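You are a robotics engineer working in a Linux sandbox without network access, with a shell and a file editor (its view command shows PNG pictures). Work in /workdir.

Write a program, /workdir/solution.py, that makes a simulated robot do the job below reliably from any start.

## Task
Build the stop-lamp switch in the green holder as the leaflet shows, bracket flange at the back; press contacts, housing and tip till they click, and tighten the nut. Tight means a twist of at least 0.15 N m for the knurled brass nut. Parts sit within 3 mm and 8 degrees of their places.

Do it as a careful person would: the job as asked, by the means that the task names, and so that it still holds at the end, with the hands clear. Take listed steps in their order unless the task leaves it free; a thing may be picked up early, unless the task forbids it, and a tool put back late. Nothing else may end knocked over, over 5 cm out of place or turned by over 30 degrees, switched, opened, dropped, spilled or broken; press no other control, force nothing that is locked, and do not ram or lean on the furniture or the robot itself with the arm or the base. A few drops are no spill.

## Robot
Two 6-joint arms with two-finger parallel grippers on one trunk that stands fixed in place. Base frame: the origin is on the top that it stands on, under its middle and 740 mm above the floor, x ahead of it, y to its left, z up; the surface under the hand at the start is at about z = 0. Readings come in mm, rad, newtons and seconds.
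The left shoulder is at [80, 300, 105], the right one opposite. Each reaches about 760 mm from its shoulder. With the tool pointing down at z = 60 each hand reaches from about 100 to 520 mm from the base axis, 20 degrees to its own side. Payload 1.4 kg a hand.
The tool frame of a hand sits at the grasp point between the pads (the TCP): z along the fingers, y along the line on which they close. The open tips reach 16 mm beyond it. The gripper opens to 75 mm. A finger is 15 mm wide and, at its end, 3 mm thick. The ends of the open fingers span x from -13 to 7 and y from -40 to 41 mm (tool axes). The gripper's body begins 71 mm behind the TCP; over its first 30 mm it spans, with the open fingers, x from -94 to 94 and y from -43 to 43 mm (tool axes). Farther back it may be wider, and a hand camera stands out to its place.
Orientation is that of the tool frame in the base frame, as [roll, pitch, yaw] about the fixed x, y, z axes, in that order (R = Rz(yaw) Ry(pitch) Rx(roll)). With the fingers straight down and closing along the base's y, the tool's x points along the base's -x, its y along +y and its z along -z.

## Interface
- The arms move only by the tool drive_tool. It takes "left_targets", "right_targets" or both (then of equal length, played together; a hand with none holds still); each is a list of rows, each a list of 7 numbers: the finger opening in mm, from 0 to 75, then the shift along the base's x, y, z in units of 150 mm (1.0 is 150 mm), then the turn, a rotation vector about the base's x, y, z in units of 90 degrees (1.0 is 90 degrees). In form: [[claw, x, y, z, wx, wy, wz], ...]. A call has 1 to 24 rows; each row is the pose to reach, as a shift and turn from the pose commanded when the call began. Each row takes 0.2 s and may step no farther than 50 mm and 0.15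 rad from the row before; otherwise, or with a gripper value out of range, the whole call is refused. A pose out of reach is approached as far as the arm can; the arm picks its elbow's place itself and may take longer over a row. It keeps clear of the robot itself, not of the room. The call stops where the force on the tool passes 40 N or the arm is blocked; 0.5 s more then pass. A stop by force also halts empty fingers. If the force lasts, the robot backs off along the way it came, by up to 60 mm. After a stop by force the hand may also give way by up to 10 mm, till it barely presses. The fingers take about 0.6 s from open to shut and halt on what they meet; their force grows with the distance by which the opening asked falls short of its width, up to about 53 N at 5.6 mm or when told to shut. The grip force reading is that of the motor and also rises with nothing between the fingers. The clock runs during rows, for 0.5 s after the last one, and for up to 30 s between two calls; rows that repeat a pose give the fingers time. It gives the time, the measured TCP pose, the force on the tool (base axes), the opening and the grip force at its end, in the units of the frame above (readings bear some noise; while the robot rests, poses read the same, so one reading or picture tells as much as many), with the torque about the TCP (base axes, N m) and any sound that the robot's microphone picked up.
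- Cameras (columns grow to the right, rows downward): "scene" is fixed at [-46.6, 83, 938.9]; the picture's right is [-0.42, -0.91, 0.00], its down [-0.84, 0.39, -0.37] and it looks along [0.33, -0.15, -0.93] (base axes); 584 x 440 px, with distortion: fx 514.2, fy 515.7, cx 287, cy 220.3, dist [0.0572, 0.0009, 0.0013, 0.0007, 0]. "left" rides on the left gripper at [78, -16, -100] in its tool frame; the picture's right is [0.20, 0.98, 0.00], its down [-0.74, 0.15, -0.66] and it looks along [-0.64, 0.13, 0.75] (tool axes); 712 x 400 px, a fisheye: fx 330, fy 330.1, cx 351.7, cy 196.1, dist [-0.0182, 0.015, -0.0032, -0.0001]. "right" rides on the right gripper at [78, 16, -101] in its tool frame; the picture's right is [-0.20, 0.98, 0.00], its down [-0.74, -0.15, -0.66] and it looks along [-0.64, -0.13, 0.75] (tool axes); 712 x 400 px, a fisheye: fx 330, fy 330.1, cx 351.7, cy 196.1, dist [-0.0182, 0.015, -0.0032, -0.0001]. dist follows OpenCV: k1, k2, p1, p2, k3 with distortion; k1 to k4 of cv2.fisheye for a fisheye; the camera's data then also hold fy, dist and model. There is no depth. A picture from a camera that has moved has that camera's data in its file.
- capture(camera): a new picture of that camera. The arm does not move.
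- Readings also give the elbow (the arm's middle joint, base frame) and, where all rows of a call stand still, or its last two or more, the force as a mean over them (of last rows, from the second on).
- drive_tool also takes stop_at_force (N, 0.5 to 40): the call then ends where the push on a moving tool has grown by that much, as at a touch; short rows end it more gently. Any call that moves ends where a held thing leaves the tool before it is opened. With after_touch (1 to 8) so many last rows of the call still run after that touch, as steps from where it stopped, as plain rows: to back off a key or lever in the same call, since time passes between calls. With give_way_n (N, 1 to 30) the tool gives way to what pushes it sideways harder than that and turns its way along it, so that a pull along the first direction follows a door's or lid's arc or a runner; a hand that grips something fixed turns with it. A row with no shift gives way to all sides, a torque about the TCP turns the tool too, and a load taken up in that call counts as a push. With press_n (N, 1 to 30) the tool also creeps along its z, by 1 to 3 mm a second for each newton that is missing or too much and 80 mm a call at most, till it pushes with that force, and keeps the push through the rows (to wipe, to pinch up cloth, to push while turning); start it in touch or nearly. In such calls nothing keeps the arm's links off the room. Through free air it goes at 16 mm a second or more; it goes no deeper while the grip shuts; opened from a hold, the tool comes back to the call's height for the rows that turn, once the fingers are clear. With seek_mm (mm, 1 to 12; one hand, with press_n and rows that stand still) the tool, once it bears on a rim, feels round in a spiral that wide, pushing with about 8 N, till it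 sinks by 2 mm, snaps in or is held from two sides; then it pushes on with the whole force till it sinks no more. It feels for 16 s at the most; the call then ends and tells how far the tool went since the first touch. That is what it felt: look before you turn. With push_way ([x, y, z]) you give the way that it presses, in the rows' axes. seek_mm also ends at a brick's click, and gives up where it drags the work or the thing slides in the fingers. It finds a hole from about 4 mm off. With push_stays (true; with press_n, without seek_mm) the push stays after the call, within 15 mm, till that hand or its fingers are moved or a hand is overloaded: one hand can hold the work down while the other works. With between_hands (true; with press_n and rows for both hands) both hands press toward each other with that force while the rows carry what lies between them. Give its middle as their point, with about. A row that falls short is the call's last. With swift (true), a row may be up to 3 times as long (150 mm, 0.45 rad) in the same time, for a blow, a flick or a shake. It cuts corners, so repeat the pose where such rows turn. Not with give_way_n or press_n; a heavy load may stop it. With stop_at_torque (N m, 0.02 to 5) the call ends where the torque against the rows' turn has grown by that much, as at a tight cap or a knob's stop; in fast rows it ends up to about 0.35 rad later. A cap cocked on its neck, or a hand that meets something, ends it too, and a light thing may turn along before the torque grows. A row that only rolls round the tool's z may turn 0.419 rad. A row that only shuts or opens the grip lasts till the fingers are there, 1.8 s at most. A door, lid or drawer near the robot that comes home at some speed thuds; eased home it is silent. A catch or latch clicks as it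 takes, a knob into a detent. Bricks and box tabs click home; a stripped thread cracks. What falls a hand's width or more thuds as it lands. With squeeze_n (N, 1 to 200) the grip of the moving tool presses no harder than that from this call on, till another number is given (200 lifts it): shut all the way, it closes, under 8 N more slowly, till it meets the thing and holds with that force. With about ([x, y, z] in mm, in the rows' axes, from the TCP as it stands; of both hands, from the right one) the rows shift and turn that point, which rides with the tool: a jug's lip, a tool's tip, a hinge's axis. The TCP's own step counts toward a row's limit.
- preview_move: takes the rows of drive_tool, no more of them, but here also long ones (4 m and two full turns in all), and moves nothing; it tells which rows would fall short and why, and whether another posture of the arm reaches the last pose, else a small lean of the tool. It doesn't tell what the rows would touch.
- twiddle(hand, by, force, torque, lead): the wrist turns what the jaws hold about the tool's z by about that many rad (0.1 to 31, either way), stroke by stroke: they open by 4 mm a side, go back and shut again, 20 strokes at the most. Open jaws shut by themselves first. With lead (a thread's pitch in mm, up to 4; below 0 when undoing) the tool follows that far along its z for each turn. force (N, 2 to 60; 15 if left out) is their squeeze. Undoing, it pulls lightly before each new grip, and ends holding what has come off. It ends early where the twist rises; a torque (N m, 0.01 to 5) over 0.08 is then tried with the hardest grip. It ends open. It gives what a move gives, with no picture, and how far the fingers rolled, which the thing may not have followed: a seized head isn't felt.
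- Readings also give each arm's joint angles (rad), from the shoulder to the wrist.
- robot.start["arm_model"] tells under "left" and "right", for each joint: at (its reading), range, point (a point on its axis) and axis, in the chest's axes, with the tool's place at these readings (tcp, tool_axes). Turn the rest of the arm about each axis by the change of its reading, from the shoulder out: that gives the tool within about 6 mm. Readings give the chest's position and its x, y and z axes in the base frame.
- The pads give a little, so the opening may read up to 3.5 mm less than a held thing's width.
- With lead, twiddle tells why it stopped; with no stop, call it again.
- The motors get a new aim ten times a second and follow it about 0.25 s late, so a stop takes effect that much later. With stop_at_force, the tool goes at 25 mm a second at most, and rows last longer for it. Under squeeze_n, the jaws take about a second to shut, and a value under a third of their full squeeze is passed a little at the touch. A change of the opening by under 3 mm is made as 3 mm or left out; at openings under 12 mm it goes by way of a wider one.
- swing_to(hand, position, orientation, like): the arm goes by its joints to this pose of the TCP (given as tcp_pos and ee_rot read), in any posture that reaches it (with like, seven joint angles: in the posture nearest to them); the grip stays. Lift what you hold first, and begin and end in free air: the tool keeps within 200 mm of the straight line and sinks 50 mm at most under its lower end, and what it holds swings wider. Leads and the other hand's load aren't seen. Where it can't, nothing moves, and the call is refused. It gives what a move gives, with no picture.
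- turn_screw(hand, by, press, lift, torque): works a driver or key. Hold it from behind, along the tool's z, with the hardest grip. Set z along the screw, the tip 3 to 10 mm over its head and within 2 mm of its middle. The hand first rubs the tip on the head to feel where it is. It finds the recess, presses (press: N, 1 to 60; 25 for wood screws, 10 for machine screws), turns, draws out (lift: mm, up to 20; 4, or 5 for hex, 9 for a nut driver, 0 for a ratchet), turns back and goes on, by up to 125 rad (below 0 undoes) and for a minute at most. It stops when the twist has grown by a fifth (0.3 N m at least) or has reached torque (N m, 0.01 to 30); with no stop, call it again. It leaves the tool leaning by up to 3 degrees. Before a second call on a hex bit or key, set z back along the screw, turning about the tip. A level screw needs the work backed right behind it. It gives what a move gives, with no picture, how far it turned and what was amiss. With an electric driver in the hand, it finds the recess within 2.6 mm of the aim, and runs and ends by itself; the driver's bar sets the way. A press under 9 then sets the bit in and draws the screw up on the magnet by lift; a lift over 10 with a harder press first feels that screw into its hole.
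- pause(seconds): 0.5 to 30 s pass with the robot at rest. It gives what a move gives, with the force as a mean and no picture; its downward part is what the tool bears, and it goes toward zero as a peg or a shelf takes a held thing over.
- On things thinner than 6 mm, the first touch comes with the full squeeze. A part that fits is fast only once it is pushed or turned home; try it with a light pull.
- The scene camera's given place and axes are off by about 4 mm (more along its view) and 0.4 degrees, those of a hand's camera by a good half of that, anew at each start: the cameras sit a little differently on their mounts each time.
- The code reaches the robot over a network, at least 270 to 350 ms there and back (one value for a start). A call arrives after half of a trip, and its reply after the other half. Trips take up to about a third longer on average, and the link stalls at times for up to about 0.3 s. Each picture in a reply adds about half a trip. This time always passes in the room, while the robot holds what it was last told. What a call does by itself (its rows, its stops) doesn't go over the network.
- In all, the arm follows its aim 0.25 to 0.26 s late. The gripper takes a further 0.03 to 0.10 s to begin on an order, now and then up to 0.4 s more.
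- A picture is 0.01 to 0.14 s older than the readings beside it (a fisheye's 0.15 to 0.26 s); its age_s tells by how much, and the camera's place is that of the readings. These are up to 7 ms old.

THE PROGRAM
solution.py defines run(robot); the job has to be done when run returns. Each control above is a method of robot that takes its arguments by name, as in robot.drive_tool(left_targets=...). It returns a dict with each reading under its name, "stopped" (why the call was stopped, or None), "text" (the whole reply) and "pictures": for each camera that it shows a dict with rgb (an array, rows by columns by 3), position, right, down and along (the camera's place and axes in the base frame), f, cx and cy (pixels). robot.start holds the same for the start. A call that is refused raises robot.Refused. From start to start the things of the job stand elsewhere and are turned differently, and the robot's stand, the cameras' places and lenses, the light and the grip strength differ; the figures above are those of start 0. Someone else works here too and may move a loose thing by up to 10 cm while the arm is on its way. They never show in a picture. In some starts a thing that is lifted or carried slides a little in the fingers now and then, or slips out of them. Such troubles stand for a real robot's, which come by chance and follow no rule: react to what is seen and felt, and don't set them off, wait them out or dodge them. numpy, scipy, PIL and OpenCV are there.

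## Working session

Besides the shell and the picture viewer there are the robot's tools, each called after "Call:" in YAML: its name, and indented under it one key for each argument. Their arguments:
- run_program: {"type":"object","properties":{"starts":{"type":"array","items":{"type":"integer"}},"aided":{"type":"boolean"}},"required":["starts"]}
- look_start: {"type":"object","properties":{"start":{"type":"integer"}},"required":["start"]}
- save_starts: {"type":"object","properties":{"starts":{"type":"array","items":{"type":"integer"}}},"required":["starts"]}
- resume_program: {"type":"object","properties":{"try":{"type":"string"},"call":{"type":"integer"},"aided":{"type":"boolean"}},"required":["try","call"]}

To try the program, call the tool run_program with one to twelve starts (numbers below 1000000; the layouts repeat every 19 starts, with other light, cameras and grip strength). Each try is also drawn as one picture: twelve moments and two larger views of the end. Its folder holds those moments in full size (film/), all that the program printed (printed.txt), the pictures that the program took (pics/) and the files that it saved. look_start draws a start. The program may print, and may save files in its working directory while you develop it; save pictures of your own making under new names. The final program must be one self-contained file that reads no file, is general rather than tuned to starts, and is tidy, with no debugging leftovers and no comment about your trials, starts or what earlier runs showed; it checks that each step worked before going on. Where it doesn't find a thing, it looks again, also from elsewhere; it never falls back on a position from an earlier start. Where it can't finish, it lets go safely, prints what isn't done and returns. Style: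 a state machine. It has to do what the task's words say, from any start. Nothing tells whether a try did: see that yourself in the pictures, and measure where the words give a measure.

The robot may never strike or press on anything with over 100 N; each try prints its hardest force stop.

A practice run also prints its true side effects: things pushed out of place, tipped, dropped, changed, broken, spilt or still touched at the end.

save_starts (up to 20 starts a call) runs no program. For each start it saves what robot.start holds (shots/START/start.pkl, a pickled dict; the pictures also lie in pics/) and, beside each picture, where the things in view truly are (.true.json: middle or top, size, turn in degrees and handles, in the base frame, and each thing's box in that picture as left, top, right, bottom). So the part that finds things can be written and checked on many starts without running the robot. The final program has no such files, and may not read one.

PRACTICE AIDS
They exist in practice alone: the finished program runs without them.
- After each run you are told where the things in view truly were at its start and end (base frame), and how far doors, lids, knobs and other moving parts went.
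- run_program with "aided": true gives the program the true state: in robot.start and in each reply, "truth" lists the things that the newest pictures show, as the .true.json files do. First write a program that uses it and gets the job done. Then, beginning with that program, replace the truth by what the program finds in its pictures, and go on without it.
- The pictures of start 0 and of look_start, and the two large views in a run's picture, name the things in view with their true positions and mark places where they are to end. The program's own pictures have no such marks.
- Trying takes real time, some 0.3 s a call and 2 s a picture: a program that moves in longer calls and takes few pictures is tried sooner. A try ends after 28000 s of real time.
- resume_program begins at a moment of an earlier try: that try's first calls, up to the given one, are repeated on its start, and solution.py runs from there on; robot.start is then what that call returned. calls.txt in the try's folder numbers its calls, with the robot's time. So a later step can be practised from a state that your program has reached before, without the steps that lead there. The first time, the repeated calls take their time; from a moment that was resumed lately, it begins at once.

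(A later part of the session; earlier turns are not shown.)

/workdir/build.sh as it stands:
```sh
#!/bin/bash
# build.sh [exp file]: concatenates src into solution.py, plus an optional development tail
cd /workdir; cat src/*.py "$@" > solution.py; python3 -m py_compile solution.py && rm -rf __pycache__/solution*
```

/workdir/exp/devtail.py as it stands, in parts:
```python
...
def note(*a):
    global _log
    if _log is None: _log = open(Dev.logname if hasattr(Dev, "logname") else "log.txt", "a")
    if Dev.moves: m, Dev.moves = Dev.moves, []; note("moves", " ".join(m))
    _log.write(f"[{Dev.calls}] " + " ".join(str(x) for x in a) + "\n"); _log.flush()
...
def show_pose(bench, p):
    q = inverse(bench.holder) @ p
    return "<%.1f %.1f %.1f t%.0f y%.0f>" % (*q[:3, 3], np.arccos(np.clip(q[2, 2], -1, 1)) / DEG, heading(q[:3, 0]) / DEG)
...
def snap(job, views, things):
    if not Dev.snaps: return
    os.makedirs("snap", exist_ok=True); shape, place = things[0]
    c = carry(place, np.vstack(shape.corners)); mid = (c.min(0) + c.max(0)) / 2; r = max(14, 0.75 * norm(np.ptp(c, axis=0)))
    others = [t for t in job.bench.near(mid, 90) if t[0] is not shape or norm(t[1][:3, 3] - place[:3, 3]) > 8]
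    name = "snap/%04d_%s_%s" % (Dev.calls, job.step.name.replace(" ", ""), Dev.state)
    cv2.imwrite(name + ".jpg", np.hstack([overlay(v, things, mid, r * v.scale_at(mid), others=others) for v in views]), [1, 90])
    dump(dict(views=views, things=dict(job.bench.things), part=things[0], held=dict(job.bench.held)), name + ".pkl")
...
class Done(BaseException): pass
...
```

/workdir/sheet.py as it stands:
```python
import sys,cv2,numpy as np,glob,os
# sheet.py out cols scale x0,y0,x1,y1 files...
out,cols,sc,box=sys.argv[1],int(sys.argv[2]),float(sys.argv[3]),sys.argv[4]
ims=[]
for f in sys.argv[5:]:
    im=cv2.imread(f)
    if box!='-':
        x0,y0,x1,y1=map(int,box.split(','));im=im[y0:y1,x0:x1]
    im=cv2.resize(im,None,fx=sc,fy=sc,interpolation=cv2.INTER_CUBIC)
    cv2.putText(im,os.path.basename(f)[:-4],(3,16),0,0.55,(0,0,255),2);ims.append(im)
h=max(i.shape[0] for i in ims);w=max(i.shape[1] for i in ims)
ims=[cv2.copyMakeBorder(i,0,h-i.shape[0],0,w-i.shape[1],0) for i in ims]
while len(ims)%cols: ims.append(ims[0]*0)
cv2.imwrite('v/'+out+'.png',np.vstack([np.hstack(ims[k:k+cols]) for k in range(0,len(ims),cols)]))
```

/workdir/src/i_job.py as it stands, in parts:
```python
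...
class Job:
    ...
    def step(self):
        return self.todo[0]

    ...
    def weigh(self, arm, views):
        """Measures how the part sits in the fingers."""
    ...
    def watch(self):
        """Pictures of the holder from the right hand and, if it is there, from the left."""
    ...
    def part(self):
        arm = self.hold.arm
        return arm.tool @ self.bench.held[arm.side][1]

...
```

```bash
cd /workdir && for s in 21 22 23 24 25; do echo == $s; W=200 ./lg 021 $s | grep -n -E "TROUBLE|STOPPED" | head -30; done
```

```text
== 21
68:[145] TROUBLE insert it stops short of its seat
80:[162] TROUBLE insert it stops short of its seat
92:[179] TROUBLE insert it stops short of its seat
100:[197] TROUBLE plan no grip fits
110:[213] TROUBLE plan no grip fits
148:[266] TROUBLE insert it stops short of its seat
166:[285] TROUBLE insert it has left the fingers
174:[299] TROUBLE plan no grip fits
182:[309] TROUBLE plan no grip fits
189:[320] TROUBLE plan no grip fits
196:[330] TROUBLE plan no grip fits
== 22
35:[77] STOPPED drive_tool stopped in row 8 (right hand): the held thing left the tool; the commanded pose is now the measured one
37:[77] TROUBLE take stopped in row 8 (right hand): the held thing left the tool; the commanded pose is now the measured one
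40:[82] TROUBLE align it has left the fingers
56:[107] STOPPED drive_tool stopped in row 8 (right hand): the held thing left the tool; the commanded pose is now the measured one
58:[107] TROUBLE align stopped in row 8 (right hand): the held thing left the tool; the commanded pose is now the measured one
115:[213] STOPPED drive_tool stopped in row 3 (right hand): the arm was blocked; the commanded pose is now the measured one
117:[213] TROUBLE find stopped in row 3 (right hand): the arm was blocked; the commanded pose is now the measured one
224:[304] TROUBLE find it is nowhere to be seen
334:[408] TROUBLE find it is nowhere to be seen
== 23
45:[101] TROUBLE insert it stops short of its seat
55:[121] TROUBLE insert it stops short of its seat
69:[147] TROUBLE insert it stops short of its seat
97:[191] TROUBLE insert it stops short of its seat
107:[209] TROUBLE insert it stops short of its seat
117:[229] TROUBLE insert it stops short of its seat
141:[267] TROUBLE insert it stops short of its seat
== 24
106:[204] STOPPED drive_tool stopped in row 21 (right hand): the arm was blocked (forearm on something outside); the commanded pose is now the measured one
108:[204] TROUBLE find stopped in row 21 (right hand): the arm was blocked (forearm on something outside); the commanded pose is now the measured one
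293:[326] STOPPED drive_tool stopped in row 5 (right hand): the held thing left the tool; the commanded pose is now the measured one
295:[326] TROUBLE align stopped in row 5 (right hand): the held thing left the tool; the commanded pose is now the measured one
660:[531] TROUBLE plan no grip fits
674:[543] TROUBLE plan no grip fits
687:[555] TROUBLE plan no grip fits
700:[567] TROUBLE plan no grip fits
713:[579] TROUBLE plan no grip fits
727:[591] TROUBLE plan no grip fits
741:[603] TROUBLE plan no grip fits
755:[615] TROUBLE plan no grip fits
769:[627] TROUBLE plan no grip fits
783:[639] TROUBLE plan no grip fits
797:[651] TROUBLE plan no grip fits
810:[663] TROUBLE plan no grip fits
== 25
218:[377] TROUBLE insert it jams at the entry
288:[509] TROUBLE plan no grip fits
293:[518] STOPPED drive_tool stopped in row 4 (right hand): the arm was blocked (forearm on something outside); the commanded pose is now the measured one
295:[518] TROUBLE find stopped in row 4 (right hand): the arm was blocked (forearm on something outside); the commanded pose is now the measured one
310:[530] TROUBLE plan no grip fits
325:[542] TROUBLE plan no grip fits
340:[554] TROUBLE plan no grip fits
355:[566] TROUBLE plan no grip fits
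369:[578] TROUBLE plan no grip fits
384:[590] TROUBLE plan no grip fits
398:[602] TROUBLE plan no grip fits
411:[614] TROUBLE plan no grip fits
424:[626] TROUBLE plan no grip fits
437:[638] TROUBLE plan no grip fits
```

```bash
cd /workdir && W=260 ./lg 021 23 | sed -n 22,72p; ls runs/021_start23/snap | head -40 | grep jpg | tr '\n' ' '
```

```text
[68] locate bracket 7 [(0.74, '<-166.5 -34.7 7.9 t35 y22>'), (0.27, '<32.1 -73.7 7.8 t33 y111>'), (0.26, '<181.6 -110.8 7.8 t34 y-4>')]
[68] locate nut 15 [(0.69, '<31.8 -73.0 -0.0 t1 y-0>'), (0.29, '<-16.3 -4.7 0.0 t0 y-0>'), (0.17, '<-10.1 -15.9 0.0 t0 y-0>')]
[68] locate plunger 42 [(0.73, '<-0.2 -212.2 0.1 t0 y-0>'), (0.32, '<-1.0 4.7 -0.0 t0 y-0>'), (0.32, '<-46.9 77.5 -0.0 t1 y-0>')]
[68] locate spring 90 [(0.54, '<131.1 182.5 -0.2 t1 y-0>'), (0.39, '<-50.0 76.6 -0.2 t0 y-0>'), (0.38, '<-62.2 292.4 -0.2 t0 y-0>')]
[68] locate washer 5 [(0.77, '<-54.5 -167.0 17.0 t0 y-0>'), (0.12, '<-66.6 -134.0 4.9 t0 y-0>'), (0.11, '<-66.3 -144.4 4.9 t0 y-0>')]
[68] == find base t=117 cpu=32
[68] plan 0.21 {right <-59.3 3.6 0.2 t0 y-10> c0.0 lean0 cl80 w34 o43 d0.0 tip[ 0.8  0.  13. ]} {right <0.0 -0.0 11.0 t0 y0> c0.2 lean0 cl90 w34 o39 d0.0 tip[ 0.8  0.  13. ]}
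[70] sight 0.86 (-0.0 0.4 0.0 | 0.9 0.1 0.3)
[72] take 20.0 (-1.1 0.6 -0.5 | -0.3 0.5 -0.2)
[73] sight 0.83 (-0.1 0.0 -0.0 | -0.1 0.3 -0.2)
[75] take 1.0 (-1.1 -0.3 0.1 | 0.1 0.1 -0.0)
[76] sight 0.78 (-0.1 -0.3 -0.0 | -0.9 0.2 -0.4)
[78] take 0.0 (0.1 0.5 -0.1 | -0.2 -0.2 0.2)
[79] shut 33.1 34 33.1
[81] weigh 1 0.8 0.79 252 (1.2 -0.5 -0.3 | 0.8 2.3 0.7) 33.1
[81] carry {right <0.0 -0.0 11.0 t0 y0> c0.2 lean0 cl90 w34 o39 d0.0 tip[ 0.8  0.  13. ]}
[85] weigh 2 0.76 0.78 486 (0.6 0.0 -0.6 | 0.0 0.7 -0.1) 33.1
[86] moves 32:-1.9,0.5,0.4
[86] == insert base t=172 cpu=35
[89] moves 27:0.1,-0.4,-0.1
[89] weigh 2 0.77 0.71 480 (-0.1 0.0 0.1 | -0.0 0.1 -0.0) 33.1
[101] moves 25:-0.9,0.4,-0.5 24:-0.6,-0.8,-1.1 23:-1.3,0.1,-0.3 22:-0.7,0.6,0.1 21:-0.4,0.8,-0.1 20:0.0,0.5,0.2 19:-0.1,0.3,0.6 18:-0.8,0.3,0.1 17:-0.8,0.4,0.7 15:-1.2,0.8,1.2 13:-0.8,0.6,1.1(3N) 12:-0.5,0.0,2.2(6N)
[101] sunk to (-0.5 0.0 3.0 | 0.0 -0.1 0.1)
[101] TROUBLE insert it stops short of its seat
[101] == recover base t=190 cpu=35
[102] carry {right <0.0 -0.0 11.0 t0 y0> c0.2 lean0 cl90 w34 o39 d0.0 tip[ 0.8  0.  13. ]}
[105] weigh 2 0.77 0.78 488 (0.3 0.1 -0.2 | -0.2 0.5 -0.1) 33.1
[106] moves 32:-1.9,1.2,0.6
[106] == insert base t=198 cpu=36
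[109] moves 27:0.7,-1.4,-0.2
[109] weigh 2 0.78 0.72 481 (-0.1 -0.1 0.2 | 0.2 0.1 0.1) 33.1
[121] moves 26:-0.1,-0.1,-0.6 25:-0.6,0.3,-0.8 24:-0.4,0.6,0.1 23:0.2,0.4,-0.7 22:-0.1,0.1,-0.9 21:-0.2,0.1,0.0 20:-0.4,0.5,-0.1 18:-0.4,-0.1,0.5 17:-0.1,0.1,0.3 15:-0.7,0.4,-0.1(4N) 14:-0.7,0.1,1.1(8N) 12:-0.7,0.5,2.6(11N)
[121] sunk to (-0.7 0.5 3.5 | 0.3 -0.1 -0.3)
[121] TROUBLE insert it stops short of its seat
[121] == recover base t=216 cpu=36
[122] carry {right <0.0 -0.0 11.0 t0 y0> c0.2 lean0 cl90 w34 o39 d0.0 tip[ 0.8  0.  13. ]}
[125] weigh 2 0.78 0.77 488 (0.2 -0.0 -0.2 | 0.1 0.1 -0.2) 33.1
[126] moves 32:-1.7,-0.1,-0.0
[126] == insert base t=224 cpu=37
[129] moves 27:0.4,-1.2,0.2
[129] weigh 2 0.77 0.72 481 (-0.1 0.0 0.2 | -0.2 0.1 0.2) 33.1
[134] moves 26:-0.2,0.2,0.1 25:-0.9,-0.7,-1.1 24:1.0,0.6,-0.5 23:0.8,1.3,0.5 22:0.8,1.3,1.5
[134] stall 0 0.2
[137] moves 27:-1.0,0.3,0.4
[137] weigh 2 0.76 0.71 481 (-0.1 -0.0 0.1 | -0.1 -0.1 -0.0) 33.1
[147] moves 26:-0.2,0.1,0.0 25:0.4,-0.3,-1.2 24:0.3,-0.3,0.0 23:0.8,-0.7,0.1 22:0.7,-0.8,0.3 21:0.5,-1.7,0.3 20:0.8,-1.0,0.8 18:0.5,-1.0,0.4 17:0.6,-0.9,1.0 15:0.5,-1.0,1.6
[147] sunk to (0.5 -1.0 5.8 | -0.0 -0.2 0.1)
[147] TROUBLE insert it stops short of its seat
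[147] == recover base t=249 cpu=38
[148] carry {right <-184.9 54.4 -0.0 t0 y40> c0.0 lean4 cl130 w34 o39 d0.0 tip[ 2.2  0.3 12.1]}
[148] == put_down base t=252 cpu=39
0070_base_take.jpg 0073_base_take.jpg 0076_base_take.jpg 0081_base_take.jpg 0085_base_align.jpg 0089_base_insert.jpg 0105_base_align.jpg 0109_base_insert.jpg 0125_base_align.jpg 0129_base_insert.jpg 0137_base_insert.jpg 0150_base_put_down.jpg 0159_base_take.jpg 0161_base_take.jpg 0163_base_take.jpg 0168_base_take.jpg 0175_base_align.jpg 0179_base_insert.jpg 0195_base_align.jpg 0199_base_insert.jpg 
```

```bash
cd /workdir && W=260 ./lg 021 21 | sed -n 45,104p; ls runs/021_start21/snap | grep jpg | tr '\n' ' '
```

```text
[105] moves 26:-0.4,-0.8,0.5 25:0.0,-0.0,0.3 24:-0.6,-0.6,-0.3 23:-0.3,-0.3,0.4 22:0.6,-0.2,0.0 21:0.0,-1.0,-0.3 20:-0.4,-0.6,0.3 19:-0.0,-0.8,0.1 17:0.1,-0.7,-0.2 15:-0.6,-0.5,-0.3 13:-0.2,-0.9,-0.7 12:0.1,-1.1,-0.1 10:-0.1,-0.6,0.9(6N) 9:-0.3,-1.0,2.1(9N)
[105] sunk to (-0.3 -1.0 -0.4 | -0.1 0.2 -0.2)
[109] check base 0.85 0.92 432 (-0.0 0.4 -0.2 | 0.3 -0.8 -0.1) <-0.0 0.4 10.8 t1 y-0>
[109] == find rightcontact t=209 cpu=41
[109] plan 0.0 {right <-55.1 138.5 5.9 t0 y-180> c0.0 lean0 cl-180 w10 o19 d0.0 tip[ 0.  -0.8 20. ]} {right <-0.1 -8.6 15.0 t0 y180> c0.0 lean0 cl180 w10 o15 d0.0 tip[ 0.  -0.8 20. ]}
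[113] sight 0.71 (0.3 -0.5 0.0 | -0.0 0.2 3.1)
[114] take 13.0 (0.6 -0.7 0.9 | -0.0 -0.1 0.0)
[115] sight 0.64 (-0.1 1.2 -0.0 | -0.0 -0.1 5.0)
[117] take 1.0 (-0.2 -0.7 -0.5 | -0.0 0.1 -0.1)
[118] sight 0.69 (-0.0 -0.5 0.0 | -0.1 -0.0 0.8)
[124] take 0.0 (-0.0 -0.5 -0.9 | -0.4 0.2 0.0)
[125] shut 8.2 9.8 51.5
[127] weigh 1 0.84 0.94 86 (-0.1 -0.0 0.1 | 0.0 -0.5 0.3) 8.2
[127] carry {right <-0.1 -8.6 15.0 t0 y180> c0.0 lean0 cl180 w10 o15 d0.0 tip[ 0.  -0.8 20. ]}
[132] host base 0.83 379 (-0.0 -0.0 0.2 | -0.1 0.1 -0.0)
[132] weigh 2 0.8 0.37 160 (0.6 0.1 -0.8 | -0.3 0.1 0.1) 8.2
[133] moves 38:0.4,-0.8,0.1
[133] == insert rightcontact t=255 cpu=43
[136] moves 33:0.4,-0.5,-0.2
[136] host base 0.82 347 (-0.0 0.0 -0.0 | 0.1 0.0 -0.0)
[136] weigh 2 0.77 0.79 151 (-0.1 -0.1 -0.1 | 0.3 -0.3 0.2) 8.2
[145] moves 32:0.4,0.3,-0.0 31:0.1,0.3,-0.9 30:-0.1,0.1,-1.0 29:-0.3,-0.8,-0.2 28:-0.0,-0.6,-1.3(4N) 27:-0.1,-0.9,-0.7(6N) 26:-0.1,-0.6,0.1 25:-0.0,-0.6,0.9(4N) 24:-0.1,-0.9,1.8(8N)
[145] sunk to (-0.1 -0.9 10.2 | -0.1 0.2 0.1)
[145] TROUBLE insert it stops short of its seat
[145] == recover rightcontact t=270 cpu=44
[146] carry {right <-0.1 -8.6 15.0 t0 y180> c0.0 lean0 cl180 w10 o15 d0.0 tip[ 0.  -0.8 20. ]}
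[149] host base 0.81 400 (0.5 -0.0 -0.0 | -0.1 0.3 0.0)
[149] weigh 2 0.73 0.55 159 (-0.0 0.1 0.0 | -0.4 -0.2 0.2) 8.2
[150] moves 38:-0.8,-1.6,-0.5
[150] == insert rightcontact t=276 cpu=44
[153] moves 33:-0.4,-0.3,-1.1
[153] host base 0.83 342 (0.0 0.0 0.0 | -0.0 -0.1 -0.0)
[153] weigh 2 0.7 0.8 149 (0.1 -0.1 -0.1 | 0.5 0.2 0.3) 8.2
[162] moves 32:-0.3,-0.5,-0.1 31:-1.2,-0.1,-0.1 30:-0.0,-0.3,0.4 29:0.1,-0.2,-0.4 28:0.4,0.1,-0.0 27:-0.3,-0.7,0.1 26:-0.2,-0.6,0.8 25:-0.2,-0.6,1.2(6N) 24:-0.3,-0.7,1.9(6N)
[162] sunk to (-0.3 -0.7 10.6 | 0.0 0.1 -0.1)
[162] TROUBLE insert it stops short of its seat
[162] == recover rightcontact t=291 cpu=45
[163] carry {right <-0.1 -8.6 15.0 t0 y180> c0.0 lean0 cl180 w10 o15 d0.0 tip[ 0.  -0.8 20. ]}
[166] host base 0.83 379 (-0.0 -0.1 -0.0 | -0.0 -0.0 0.0)
[166] weigh 2 0.76 0.58 158 (0.1 0.0 0.0 | -0.0 0.5 0.2) 8.2
[167] moves 38:0.1,0.2,-0.2
[167] == insert rightcontact t=297 cpu=45
[170] moves 33:-0.5,0.1,-0.1
[170] host base 0.82 342 (-0.1 0.1 0.0 | 0.0 -0.0 -0.0)
[170] weigh 2 0.76 0.87 151 (-0.1 -0.2 0.1 | 0.7 -0.0 0.3) 8.2
[179] moves 32:1.0,-1.2,0.4 31:0.3,-0.4,-0.0 30:0.7,-0.9,-0.6 29:-0.3,-0.4,-1.2 28:-0.2,-0.4,-0.1 27:0.4,0.2,0.6 26:0.3,0.2,0.5 25:-0.3,0.5,0.6(3N) 23:-0.1,0.2,1.9(6N)
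[179] sunk to (-0.1 0.2 10.0 | -0.1 0.0 0.2)
[179] TROUBLE insert it stops short of its seat
[179] == recover rightcontact t=312 cpu=46
[180] == let_fall rightcontact t=313 cpu=46
[187] == find rightcontact t=335 cpu=47
[189] locate right contact 4 [(0.67, '<-55.0 176.1 6.0 t0 y9>'), (0.2, '<-62.1 126.1 5.9 t0 y10>'), (0.2, '<-62.0 126.3 5.9 t0 y10>')]
[193] inspect right contact 0.57 <-54.0 176.8 6.0 t0 y0>
[195] locate right contact 4 [(0.78, '<-210.6 46.6 0.5 t90 y-23>'), (0.2, '<-44.3 77.3 5.9 t0 y109>'), (0.12, '<-69.3 124.6 6.0 t0 y90>')]
[197] inspect right contact 0.79 <-210.6 45.9 0.5 t90 y-23>
[197] TROUBLE plan no grip fits
[197] == recover rightcontact t=354 cpu=52
[199] == audit rightcontact t=359 cpu=52
[203] check base 0.83 0.96 423 (0.5 0.6 -0.1 | 0.6 -0.5 0.3) <0.5 0.6 10.9 t1 y0>
[203] == find rightcontact t=366 cpu=52
0070_base_take.jpg 0072_base_take.jpg 0076_base_take.jpg 0082_base_take.jpg 0087_base_align.jpg 0091_base_insert.jpg 0109_base_check.jpg 0113_rightcontact_take.jpg 0115_rightcontact_take.jpg 0118_rightcontact_take.jpg 0127_rightcontact_take.jpg 0132_rightcontact_align.jpg 0136_rightcontact_insert.jpg 0149_rightcontact_align.jpg 0153_rightcontact_insert.jpg 0166_rightcontact_align.jpg 0170_rightcontact_insert.jpg 0193_rightcontact_find.jpg 0197_rightcontact_find.jpg 0203_rightcontact_audit.jpg 0209_rightcontact_find.jpg 0213_rightcontact_find.jpg 0219_rightcontact_audit.jpg 0225_rightcontact_find.jpg 0227_rightcontact_take.jpg 0229_rightcontact_take.jpg 0231_rightcontact_take.jpg 0239_rightcontact_take.jpg 0243_rightcontact_align.jpg 0247_rightcontact_insert.jpg 0258_rightcontact_insert.jpg 0270_rightcontact_align.jpg 0274_rightcontact_insert.jpg 0291_rightcontact_audit.jpg 0299_rightcontact_find.jpg 0305_rightcontact_audit.jpg 0309_rightcontact_find.jpg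 0316_rightcontact_audit.jpg 0320_rightcontact_find.jpg 0326_rightcontact_audit.jpg 0330_rightcontact_find.jpg 
```

```bash
cd /workdir && for s in 20 22 24 25; do echo == $s; W=330 ./lg 021 $s | grep -B1 -A4 "sunk to" | grep -E "moves|sunk|press" | head -12; done
```

```text
== 20
[104] moves 26:0.6,0.7,0.2 25:1.0,0.6,0.8 24:0.1,-0.2,0.3 23:0.1,-0.5,0.0 22:-0.2,-0.5,0.7 21:-0.3,-0.0,0.3 20:-0.1,-0.4,-0.6 19:-0.3,-0.5,0.3 17:-0.4,-0.3,0.0 15:0.2,-0.2,0.4 13:0.2,-0.2,-0.3 12:-0.5,-0.1,0.5(5N) 10:-0.7,0.5,1.9(9N)
[104] sunk to (-0.7 0.5 1.1 | -0.2 0.1 0.2)
[141] moves 29:-0.8,0.2,-0.8 28:-0.5,0.5,-0.6 27:-0.2,-0.1,-0.5 26:-0.1,-0.1,-0.8 25:0.1,0.2,-1.7 21:0.2,-0.3,-0.4 19:0.6,-0.2,-0.7 18:0.8,-0.2,-0.9 16:1.1,-0.1,-0.5(4N) 14:0.9,-0.2,0.9(6N) 13:1.2,-1.1,1.9(7N)
[141] sunk to (1.2 -1.1 -0.6 | -0.3 -0.0 0.0)
[142] press 4 [-1.2 -0.7  9.7] (0.7 -1.0 -1.7 | -0.2 -0.0 0.1)
[188] moves 31:-0.3,0.9,1.0 30:0.2,-1.1,-0.4 29:-0.1,-0.4,-0.2 28:-0.4,-0.9,-0.4 27:0.8,0.1,-0.4 26:1.1,0.1,-1.2 24:0.9,0.2,-1.4 21:0.6,0.5,-0.5 19:1.4,0.2,-0.2 18:1.1,0.1,0.1 16:0.7,0.3,-0.9 14:1.1,-0.2,0.7(7N) 12:1.6,-0.5,2.2(8N)
[188] sunk to (1.6 -0.5 -0.3 | 0.0 -0.2 0.2)
[189] press 4 [-2.7 -1.5  8.3] (1.1 0.1 -0.8 | -0.1 -0.0 0.3)
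[190] press 8 [ 1.2  1.3 11.6] (0.1 0.4 -1.1 | -0.0 -0.1 0.4)
[191] press 12 [ 0.7  0.4 13.8] (0.3 -0.1 -2.2 | 0.1 0.0 0.3)
[262] moves 42:-0.3,-0.8,0.8 41:0.0,-0.4,-0.0 39:-0.2,0.4,-0.7 38:-0.5,-0.1,-1.8 37:-0.2,0.2,-1.2 36:0.2,0.4,-0.8 35:0.2,0.3,-0.8 34:-0.0,0.3,-1.4 33:-0.0,0.5,-1.3
[262] sunk to (-0.0 0.5 3.2 | -0.0 -0.2 0.0)
== 22
[152] moves 26:-0.3,-0.5,-0.5 25:0.5,0.2,0.2 24:-0.2,-0.4,-0.9 23:-0.3,0.4,-0.1 22:-0.2,0.2,0.3 21:-1.0,0.0,-0.7 20:-0.6,-0.2,-0.6 18:-0.5,-0.3,-0.9 16:-0.5,-0.2,-0.5 14:-0.8,0.1,-0.1 12:-0.9,0.1,0.4(4N) 10:-1.4,0.4,1.7(10N)
[152] sunk to (-1.4 0.4 1.0 | 0.3 0.3 0.4)
[198] moves 32:-1.4,2.1,-0.4 31:0.4,-0.1,0.5 30:-0.6,-0.1,-0.5 29:-0.6,-0.1,0.1 28:-1.1,0.5,-0.1 27:-0.7,0.6,0.3 26:-0.7,0.7,0.7 25:-0.5,0.9,0.4 23:-0.3,0.2,0.4 21:-0.4,-0.1,0.5 20:-0.2,0.0,1.1 18:-0.5,-0.3,1.3 16:-0.2,-0.0,0.7 14:-0.0,-0.7,1.4(4N)
[198] sunk to (-0.0 -0.7 0.7 | 0.1 -0.1 -0.1)
[199] press 4 [-2.2 -0.9  6.5] (-0.3 -0.4 0.1 | -0.0 -0.0 -0.4)
[200] press 8 [-0.2  0.7  9.8] (-0.5 0.2 -0.1 | -0.0 -0.1 -0.3)
[201] press 12 [-0.9 -0.2 12.6] (-0.5 -0.1 -1.3 | 0.1 0.0 -0.5)
== 24
[98] moves 26:-0.5,0.5,0.8 25:-0.8,0.5,0.6 24:-0.3,0.0,0.2 23:0.1,0.3,0.5 22:0.4,0.4,0.9 21:0.1,1.1,0.5 20:0.4,0.7,0.9 18:0.1,-0.2,0.7 17:-0.4,0.1,0.8 15:0.0,0.2,0.8 14:-0.2,0.3,0.6 12:-0.1,0.1,1.1 10:-1.0,0.3,2.1(10N)
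[98] sunk to (-1.0 0.3 1.3 | -0.1 0.2 -0.1)
[142] moves 32:0.6,-0.5,0.2 31:0.8,-0.7,-0.3 30:0.1,0.3,-0.1 29:0.5,0.4,-0.3 28:0.5,0.2,-0.6 27:-0.4,0.0,-0.5 26:-0.5,0.7,0.3 25:-0.9,-0.0,-0.2 22:-0.5,0.5,-0.2 21:-0.3,0.6,0.1 19:-0.4,0.7,-0.5 17:-0.5,0.3,-0.2 16:-0.4,1.0,0.6 14:-0.6,0.6,1.5(6N)
[142] sunk to (-0.6 0.6 0.6 | -0.1 -0.1 0.0)
[143] press 4 [-2.3 -2.6  8.8] (-0.2 0.4 0.3 | -0.2 -0.0 -0.1)
[144] press 8 [ 1.2  0.3 12.9] (-0.7 0.7 -0.8 | -0.2 -0.0 0.1)
[257] moves 13:-0.2,-0.5,1.5(10N)
[257] sunk to (-0.2 -0.5 -1.0 | -0.0 0.0 0.0)
[258] press 4 [ 0.5  1.6 13.5] (-0.1 -0.4 -1.3 | 0.1 -0.0 -0.0)
[259] press 8 [-0.9  0.6 12.5] (-0.5 -0.3 -2.6 | 0.2 0.1 0.0)
[306] moves 33:-0.9,-0.5,1.8(12N)
[306] sunk to (-0.9 -0.5 6.4 | 0.1 0.1 -0.1)
== 25
[107] moves 24:-1.2,-0.2,-1.1 23:-1.1,1.0,-0.6 22:-1.4,1.6,0.2 21:-1.4,1.5,0.0 20:-1.5,1.3,0.6(4N) 19:-0.4,0.2,0.9 19:-0.8,0.7,0.8 17:-1.0,0.5,-0.3 16:-0.4,0.3,0.5 14:-0.3,0.6,0.1 12:-0.4,0.2,0.9 10:-0.3,-0.4,1.6(10N)
[107] sunk to (-0.3 -0.4 0.8 | -0.1 -0.0 -0.2)
[147] moves 31:0.8,-0.3,0.5 30:0.0,0.4,-0.9 29:0.5,0.8,0.9 28:-0.8,0.3,-0.1 28:-0.4,0.9,-0.5 27:-0.7,-0.1,-1.1 26:-0.1,-0.2,-0.7 25:-0.7,0.1,-1.3 21:-0.6,-0.2,0.0 20:-0.2,0.1,0.3 18:-0.4,-0.3,-0.9 16:-0.1,0.4,-0.6(5N) 14:-0.1,0.0,0.7(4N) 13:0.1,-0.3,1.9(10N)
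[147] sunk to (0.1 -0.3 -0.6 | 0.0 0.0 -0.6)
[148] press 4 [-0.7 -1.   9.5] (-0.2 0.3 -1.5 | 0.1 -0.1 -0.5)
[194] moves 32:-0.5,0.2,-0.7 31:0.0,-0.0,0.0 30:-0.0,-0.3,-0.3 29:-0.2,-0.6,-0.9 28:-0.0,-0.7,-0.2 27:0.0,-0.5,-0.9 26:-0.1,-0.2,-0.9 25:0.3,-0.4,-0.9 22:0.2,0.6,0.7 20:-0.2,-0.2,-0.3 19:0.2,0.2,-0.5 17:-0.5,-0.3,-0.1 16:-0.1,0.2,0.5 14:-0.3,0.2,1.6(8N)
[194] sunk to (-0.3 0.2 0.6 | -0.2 -0.2 -0.2)
[195] press 4 [-0.6 -0.9  9.6] (-0.2 0.1 0.2 | -0.1 -0.3 -0.2)
[196] press 8 [ 0.7  1.2 12.5] (-0.4 -0.2 -1.2 | -0.2 -0.0 -0.4)
[272] moves 42:0.6,0.4,1.0 41:0.7,-0.1,-1.0 40:-0.2,0.4,-0.5 39:-0.1,-0.1,-0.7 38:0.1,0.2,-0.3 37:0.4,0.9,0.2 35:0.3,0.3,0.4 34:0.4,0.5,1.0(4N) 34:0.4,0.4,1.4(9N)
[272] sunk to (0.4 0.4 5.9 | 0.2 -0.0 -0.0)
[395] moves 45:-0.0,0.1,0.3 44:-0.4,0.1,-0.2 43:0.1,0.5,0.6 41:0.5,0.5,0.3 40:0.7,0.2,-0.0 39:0.1,-0.2,-0.1(5N) 38:0.2,-0.1,0.8(7N) 37:0.0,0.0,1.9(10N)
```

```bash
cd /workdir && python3 sheet.py a 2 1 - runs/021_start23/snap/0109_base_insert.jpg runs/021_start21/snap/0136_rightcontact_insert.jpg && ls runs/021_start23 runs/021_start23/film | head -40
```

```text
runs/021_start23:
calls.txt
ck
film
film.png
log.txt
pics
printed.txt
snap
solution.py
trace.pkl

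runs/021_start23/film:
00_0s.png
01_18s.png
02_53s.png
03_82s.png
04_107s.png
05_163s.png
06_215s.png
07_266s.png
08_334s.png
09_413s.png
10_543s.png
11_648s.png
```

View /workdir/v/a.png

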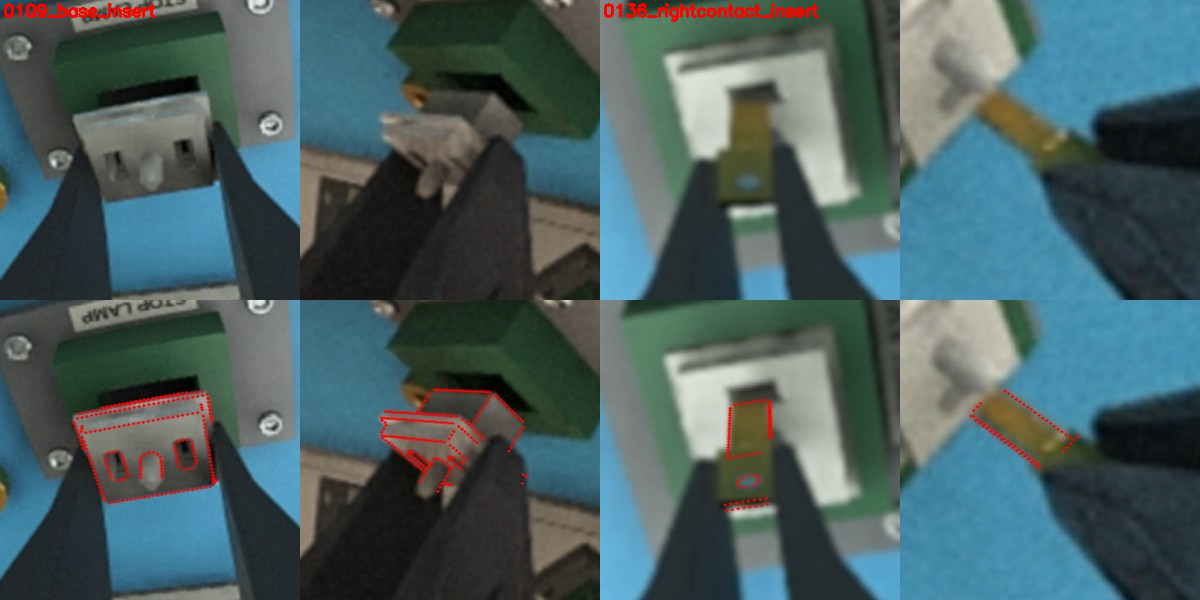

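```bash
cd /workdir && W=300 ./lg 021 23 | sed -n 72,150p | grep -v -E "sight|== |take " ; cat runs/021_start23/printed.txt | tail -5
```

```text
[150] weigh 1 0.78 0.58 252 (-0.2 -0.2 0.2 | 0.5 -0.2 0.1) 33.1
[157] moves 6:-1.0,1.3,-1.7 4:-0.4,0.9,0.0 3:0.1,1.1,0.0 2:-0.3,0.8,0.7(6N) 0:-0.6,1.1,1.6(9N)
[157] plan 1.38 {right <-184.9 54.4 -0.0 t0 y40> c0.4 lean15 cl40 w28 o37 d0.0 tip[ 0.  -0.1 14.9]} {right <0.0 -0.0 11.0 t0 y-180> c0.5 lean15 cl-180 w28 o33 d0.0 tip[ 0.  -0.1 14.9]}
[159] register right 4 0.71 371 (2.2 -0.7 -1.2 | -0.3 0.2 -0.1)
[161] register right 4 0.68 343 (-0.8 0.6 -0.1 | -0.0 0.0 0.2)
[163] register right 4 0.64 321 (-0.4 0.2 0.5 | -0.1 -0.0 0.0)
[166] shut 27.5 28.1 33.8
[168] weigh 1 0.83 0.9 249 (0.9 -0.6 -0.5 | 0.8 -0.1 -0.6) 27.5
[168] carry {right <0.0 -0.0 11.0 t0 y-180> c0.5 lean15 cl-180 w28 o33 d0.0 tip[ 0.  -0.1 14.9]}
[174] register right 1 0.93 385 (0.5 2.0 -1.5 | -0.2 0.0 -0.2)
[175] weigh 2 0.75 0.53 450 (0.3 0.3 -0.1 | -0.8 0.7 -0.4) 27.5
[176] moves 32:0.8,1.5,-2.5
[179] moves 27:-0.1,0.9,0.9
[179] weigh 2 0.72 0.48 429 (-0.0 0.1 -0.1 | -0.2 -0.2 -0.1) 27.5
[191] moves 26:0.5,-0.3,0.2 25:0.6,-0.2,1.2 24:0.2,1.0,0.4 23:0.4,0.4,-0.0 22:0.4,-0.6,-0.3 21:0.9,-0.0,0.4 20:1.1,0.4,0.2 18:0.5,-0.3,-0.2 16:0.3,-0.7,0.2 15:0.4,-0.5,0.2 13:0.4,-0.5,1.1(5N) 12:0.9,-0.8,2.3(12N)
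[191] sunk to (0.9 -0.8 2.9 | -0.2 -0.2 -0.1)
[191] TROUBLE insert it stops short of its seat
[192] carry {right <0.0 -0.0 11.0 t0 y-180> c0.5 lean15 cl-180 w28 o33 d0.0 tip[ 0.  -0.1 14.9]}
[195] weigh 2 0.71 0.58 436 (0.3 -0.1 -0.4 | 0.5 0.3 0.2) 27.5
[196] moves 32:-0.4,-1.6,0.6
[199] moves 27:-0.5,-0.2,-0.2
[199] weigh 2 0.76 0.49 428 (-0.5 0.1 0.4 | -0.4 -0.5 -0.2) 27.5
[209] moves 25:-0.7,0.1,0.1 24:0.3,-0.2,0.1 23:-0.4,0.7,-0.2 22:-0.3,0.9,0.6 21:-0.2,1.0,0.3 20:-0.4,0.9,0.9 18:-0.5,0.6,0.7 17:-0.7,0.4,0.2 15:-0.6,0.7,0.2 14:-0.4,0.3,1.5(4N)
[209] sunk to (-0.4 0.3 4.2 | 0.1 -0.2 -0.2)
[209] TROUBLE insert it stops short of its seat
[210] carry {right <0.0 -0.0 11.0 t0 y-180> c0.5 lean15 cl-180 w28 o33 d0.0 tip[ 0.  -0.1 14.9]}
[213] weigh 2 0.73 0.54 435 (0.6 -0.0 -0.6 | 0.2 0.6 0.2) 27.5
[214] moves 32:-1.7,-0.4,-1.2
[217] moves 27:-1.2,0.5,0.6
[217] weigh 2 0.76 0.52 427 (-0.4 -0.2 0.5 | 0.4 -0.4 0.2) 27.5
[229] moves 26:0.6,1.1,0.3 25:0.2,-0.0,0.2 24:-0.2,-0.6,-0.6 23:-0.0,-0.4,0.3 22:0.1,-0.2,0.6 21:0.3,0.1,0.4 20:-0.2,-0.1,0.6 18:-0.1,0.0,0.5 17:-0.3,0.0,-0.2 15:0.1,-0.2,0.4 14:-0.2,0.0,1.2 12:-0.5,-0.1,1.9(7N)
[229] sunk to (-0.5 -0.1 2.8 | 0.3 -0.3 0.0)
[229] TROUBLE insert it stops short of its seat
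[230] carry {right <-184.9 54.4 -0.0 t0 y180> c0.3 lean15 cl179 w28 o33 d0.0 tip[ 0.4 -0.  14. ]}
[234] weigh 1 0.87 0.57 249 (0.2 -0.1 -0.1 | 0.4 0.3 -0.0) 27.5
[240] moves 6:0.1,-1.9,0.3 4:-0.5,-1.4,0.0 3:-0.4,-1.3,0.9(4N) 2:-0.4,-1.0,2.2(8N)
[240] plan 1.3 {right <-184.9 54.4 -0.0 t0 y180> c0.4 lean15 cl180 w28 o37 d0.0 tip[ 0.  -1.4 15.3]} {right <0.0 -0.0 11.0 t0 y-180> c0.5 lean15 cl-180 w28 o33 d0.0 tip[ 0.  -1.4 15.3]}
[247] shut 27.4 28.1 33.8
[249] weigh 1 0.78 0.22 249 (-0.2 -0.5 -0.8 | 0.2 -0.4 0.5) 27.4
[249] carry {right <0.0 -0.0 11.0 t0 y-180> c0.5 lean15 cl-180 w28 o33 d0.0 tip[ 0.  -1.4 15.3]}
[253] weigh 2 0.77 0.47 473 (1.1 0.3 -1.6 | -0.6 0.6 -0.3) 27.4
[254] moves 32:1.2,0.7,-1.2
[257] moves 27:-1.5,-0.2,-1.2
[257] weigh 2 0.79 0.45 459 (0.4 0.1 -0.6 | 0.2 0.1 0.2) 27.4
[267] moves 25:-0.2,-1.0,-0.9 24:-0.4,0.4,-0.5 23:0.3,-0.4,-0.4 22:0.1,-0.5,-1.0 21:0.1,-0.4,-0.4 20:0.2,-0.4,-0.7 18:0.4,-0.2,-0.1 16:0.2,-0.4,1.0 15:0.1,-0.4,0.7 13:-0.1,0.0,1.5(7N)
[267] sunk to (-0.1 0.0 3.8 | -0.0 0.1 0.3)
[267] TROUBLE insert it stops short of its seat
[268] carry {right <-184.9 54.4 -0.0 t0 y180> c0.4 lean16 cl-180 w28 o33 d0.0 tip[ 0.3 -3.6 12.8]}
[270] weigh 1 0.82 0.37 251 (-0.4 -0.2 0.6 | 0.4 -0.2 0.1) 27.4
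[278] moves 6:1.7,2.2,0.5 4:0.6,0.1,-0.7 3:0.1,0.2,-0.3(4N) 2:-0.1,0.3,0.7(10N) 0:-0.2,-0.0,1.3(15N) -1:0.2,0.2,2.5(16N)
[278] plan 3.8 {right <-184.9 54.4 -0.0 t0 y180> c0.4 lean15 cl180 w28 o37 d0.0 tip[ 0.  -1.4 15.3]} {right <0.0 -0.0 11.0 t0 y-180> c3.0 lean15 cl-180 w28 o33 d0.0 tip[ 0.  -1.4 15.3]}
base: it stops short of its seat
base: it stops short of its seat
base: it stops short of its seat
base: it stops short of its seat
Not done: base, right contact, left contact, spring, slider, plunger, housing, bracket, washer, nut, tip
```

```bash
cd /workdir && ls runs/021_start23/ck | head -20 | tr '\n' ' '; cat > exp/cfg.py <<'E'
resume = "/workdir/runs/021_start23/ck/0101_base_recover.pkl"
def hook(job):
    b = job.bench
    views = job.watch()
    note("part", show_pose(b, job.part()), show_pose(b, b.right.tool))
    snap(job, views, [(job.step.kind.shape, job.part())])
    job.weigh(b.right, views)
    note("part", show_pose(b, job.part()), show_pose(b, b.right.tool), b.holder)
    raise Done()
E
./build.sh exp/devtail.py; grep -n mount runs/021_start2*/log.txt
```

```text
0000_base_set_up.pkl 0068_base_find.pkl 0068_base_plan.pkl 0068_base_survey.pkl 0068_base_take.pkl 0081_base_align.pkl 0081_base_carry.pkl 0086_base_insert.pkl 0101_base_recover.pkl 0102_base_align.pkl 0102_base_carry.pkl 0106_base_insert.pkl 0121_base_recover.pkl 0122_base_align.pkl 0122_base_carry.pkl 0126_base_insert.pkl 0147_base_recover.pkl 0148_base_carry.pkl 0148_base_put_down.pkl 0157_base_find.pkl runs/021_start20/log.txt:1:[2] right mount 0.73 [ 74.05  15.07 -96.08]
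runs/021_start20/log.txt:2:[4] left mount 0.74 [ 77.18 -14.17 -98.58]
runs/021_start21/log.txt:1:[2] right mount 0.68 [  76.92   15.66 -100.79]
runs/021_start21/log.txt:2:[4] left mount 0.71 [  79.82  -15.49 -100.46]
runs/021_start22/log.txt:1:[2] right mount 0.69 [ 81.08  18.79 -98.91]
runs/021_start22/log.txt:2:[4] left mount 0.71 [ 75.21 -16.41 -98.05]
runs/021_start23/log.txt:1:[2] right mount 0.7 [  78.33   15.51 -100.53]
runs/021_start23/log.txt:2:[4] left mount 0.66 [  78.34  -15.71 -101.31]
runs/021_start24/log.txt:1:[2] right mount 0.71 [  78.8    15.93 -100.12]
runs/021_start24/log.txt:2:[4] left mount 0.71 [  76.31  -16.23 -101.82]
runs/021_start25/log.txt:1:[2] right mount 0.71 [  78.37   17.34 -100.82]
runs/021_start25/log.txt:2:[4] left mount 0.67 [  79.18  -17.34 -101.85]
```

Call:
resume_program:
  try: "021_start23"
  call: 101

```text
start 23: the program ran to its end; ended at 191 s after 2 calls; force stops 0; side effects: sl base is still touched; picture: runs/022_start23/film.png
truly, at the start (base frame, mm): white terminal base middle [259.0, -76.0, 14.0], turned -100.0 degrees; steel spring middle [449.0, 103.0, 7.0], turned -69.0 degrees; yellow slider middle [339.0, 132.0, 8.0], turned -16.0 degrees; black plunger middle [318.0, -292.0, 20.0], turned -94.0 degrees; pedal bracket middle [157.0, -112.0, 2.0], turned -68.0 degrees; steel washer middle [263.0, -247.0, 18.0], turned -90.0 degrees; brass contact middle [263.0, 97.0, 20.0], turned -90.0 degrees; brass contact middle [263.0, 59.0, 20.0], turned -90.0 degrees; blue switch housing middle [274.0, -378.0, 26.0], turned -118.0 degrees; knurled brass nut middle [350.0, -153.0, 5.0], turned -120.0 degrees; red rubber tip middle [375.0, 8.0, 6.0], turned -87.0 degrees; fifth switch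 plunger middle [405.0, 286.0, 31.0], slid to 0.0 (shut 0.0, open 8.0); white door switch middle [402.0, 287.0, 8.0], turned -20.0 degrees; sixth switch plunger middle [406.0, 225.0, 31.0], slid to 0.0 (shut 0.0, open 8.0); third switch plunger middle [325.0, 286.0, 31.0], slid to 0.0 (shut 0.0, open 8.0); white door switch middle [402.0, 224.0, 8.0], turned 7.0 degrees
truly, at the end (base frame, mm): white terminal base middle [318.0, -80.0, 29.0], turned -90.0 degrees; steel spring middle [449.0, 103.0, 7.0], turned -69.0 degrees; yellow slider middle [339.0, 132.0, 8.0], turned -16.0 degrees; black plunger middle [318.0, -292.0, 20.0], turned -94.0 degrees; pedal bracket middle [157.0, -112.0, 2.0], turned -68.0 degrees; steel washer middle [263.0, -247.0, 18.0], turned -90.0 degrees; brass contact middle [263.0, 97.0, 20.0], turned -90.0 degrees; brass contact middle [263.0, 59.0, 20.0], turned -90.0 degrees; blue switch housing middle [274.0, -378.0, 26.0], turned -118.0 degrees; knurled brass nut middle [350.0, -153.0, 5.0], turned -120.0 degrees; red rubber tip middle [375.0, 8.0, 6.0], turned -87.0 degrees; fourth switch plunger middle [326.0, 224.0, 31.0], slid to 0.0 (shut 0.0, open 8.0); white door switch middle [322.0, 224.0, 8.0], turned -4.0 degrees; leaflet middle [520.0, -167.0, 133.0], turned -94.0 degrees; sixth switch plunger middle [406.0, 225.0, 31.0], slid to 0.0 (shut 0.0, open 8.0); white door switch middle [402.0, 224.0, 8.0], turned 7.0 degrees
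truly, parts that move: fifth switch plunger slides from 0 (shut) to 8 (open) mm: 0 at the start, 0 to 0 on the way, 0 at the end; sixth switch plunger slides from 0 (shut) to 8 (open) mm: 0 at the start, 0 to 0 on the way, 0 at the end; third switch plunger slides from 0 (shut) to 8 (open) mm: 0 at the start, 0 to 0 on the way, 0 at the end; first switch plunger slides from 0 (shut) to 8 (open) mm: 0 at the start, 0 to 0 on the way, 0 at the end; fourth switch plunger slides from 0 (shut) to 8 (open) mm: 0 at the start, 0 to 0 on the way, 0 at the end
```

```bash
cd /workdir && ./lg 022; python3 sheet.py a 1 1.5 - runs/022_start23/snap/*.jpg
```

```text
[103] register left 4 0.72 497 (0.1 0.3 0.3 | -0.1 -0.0 0.0)
[103] part <0.2 -0.3 15.0 t0 y-0> <1.4 -0.2 43.0 t177 y-180>
[103] weigh 2 0.71 0.73 408 (0.2 -0.1 -0.0 | 0.3 0.6 0.2) 33.1
[103] part <-0.1 -0.4 15.0 t0 y-0> <1.4 -0.2 43.0 t177 y-180> [[  1.    -0.     0.   317.02]
 [  0.     1.    -0.   -71.79]
 [ -0.     0.     1.    -0.  ]
 [  0.     0.     0.     1.  ]]
```

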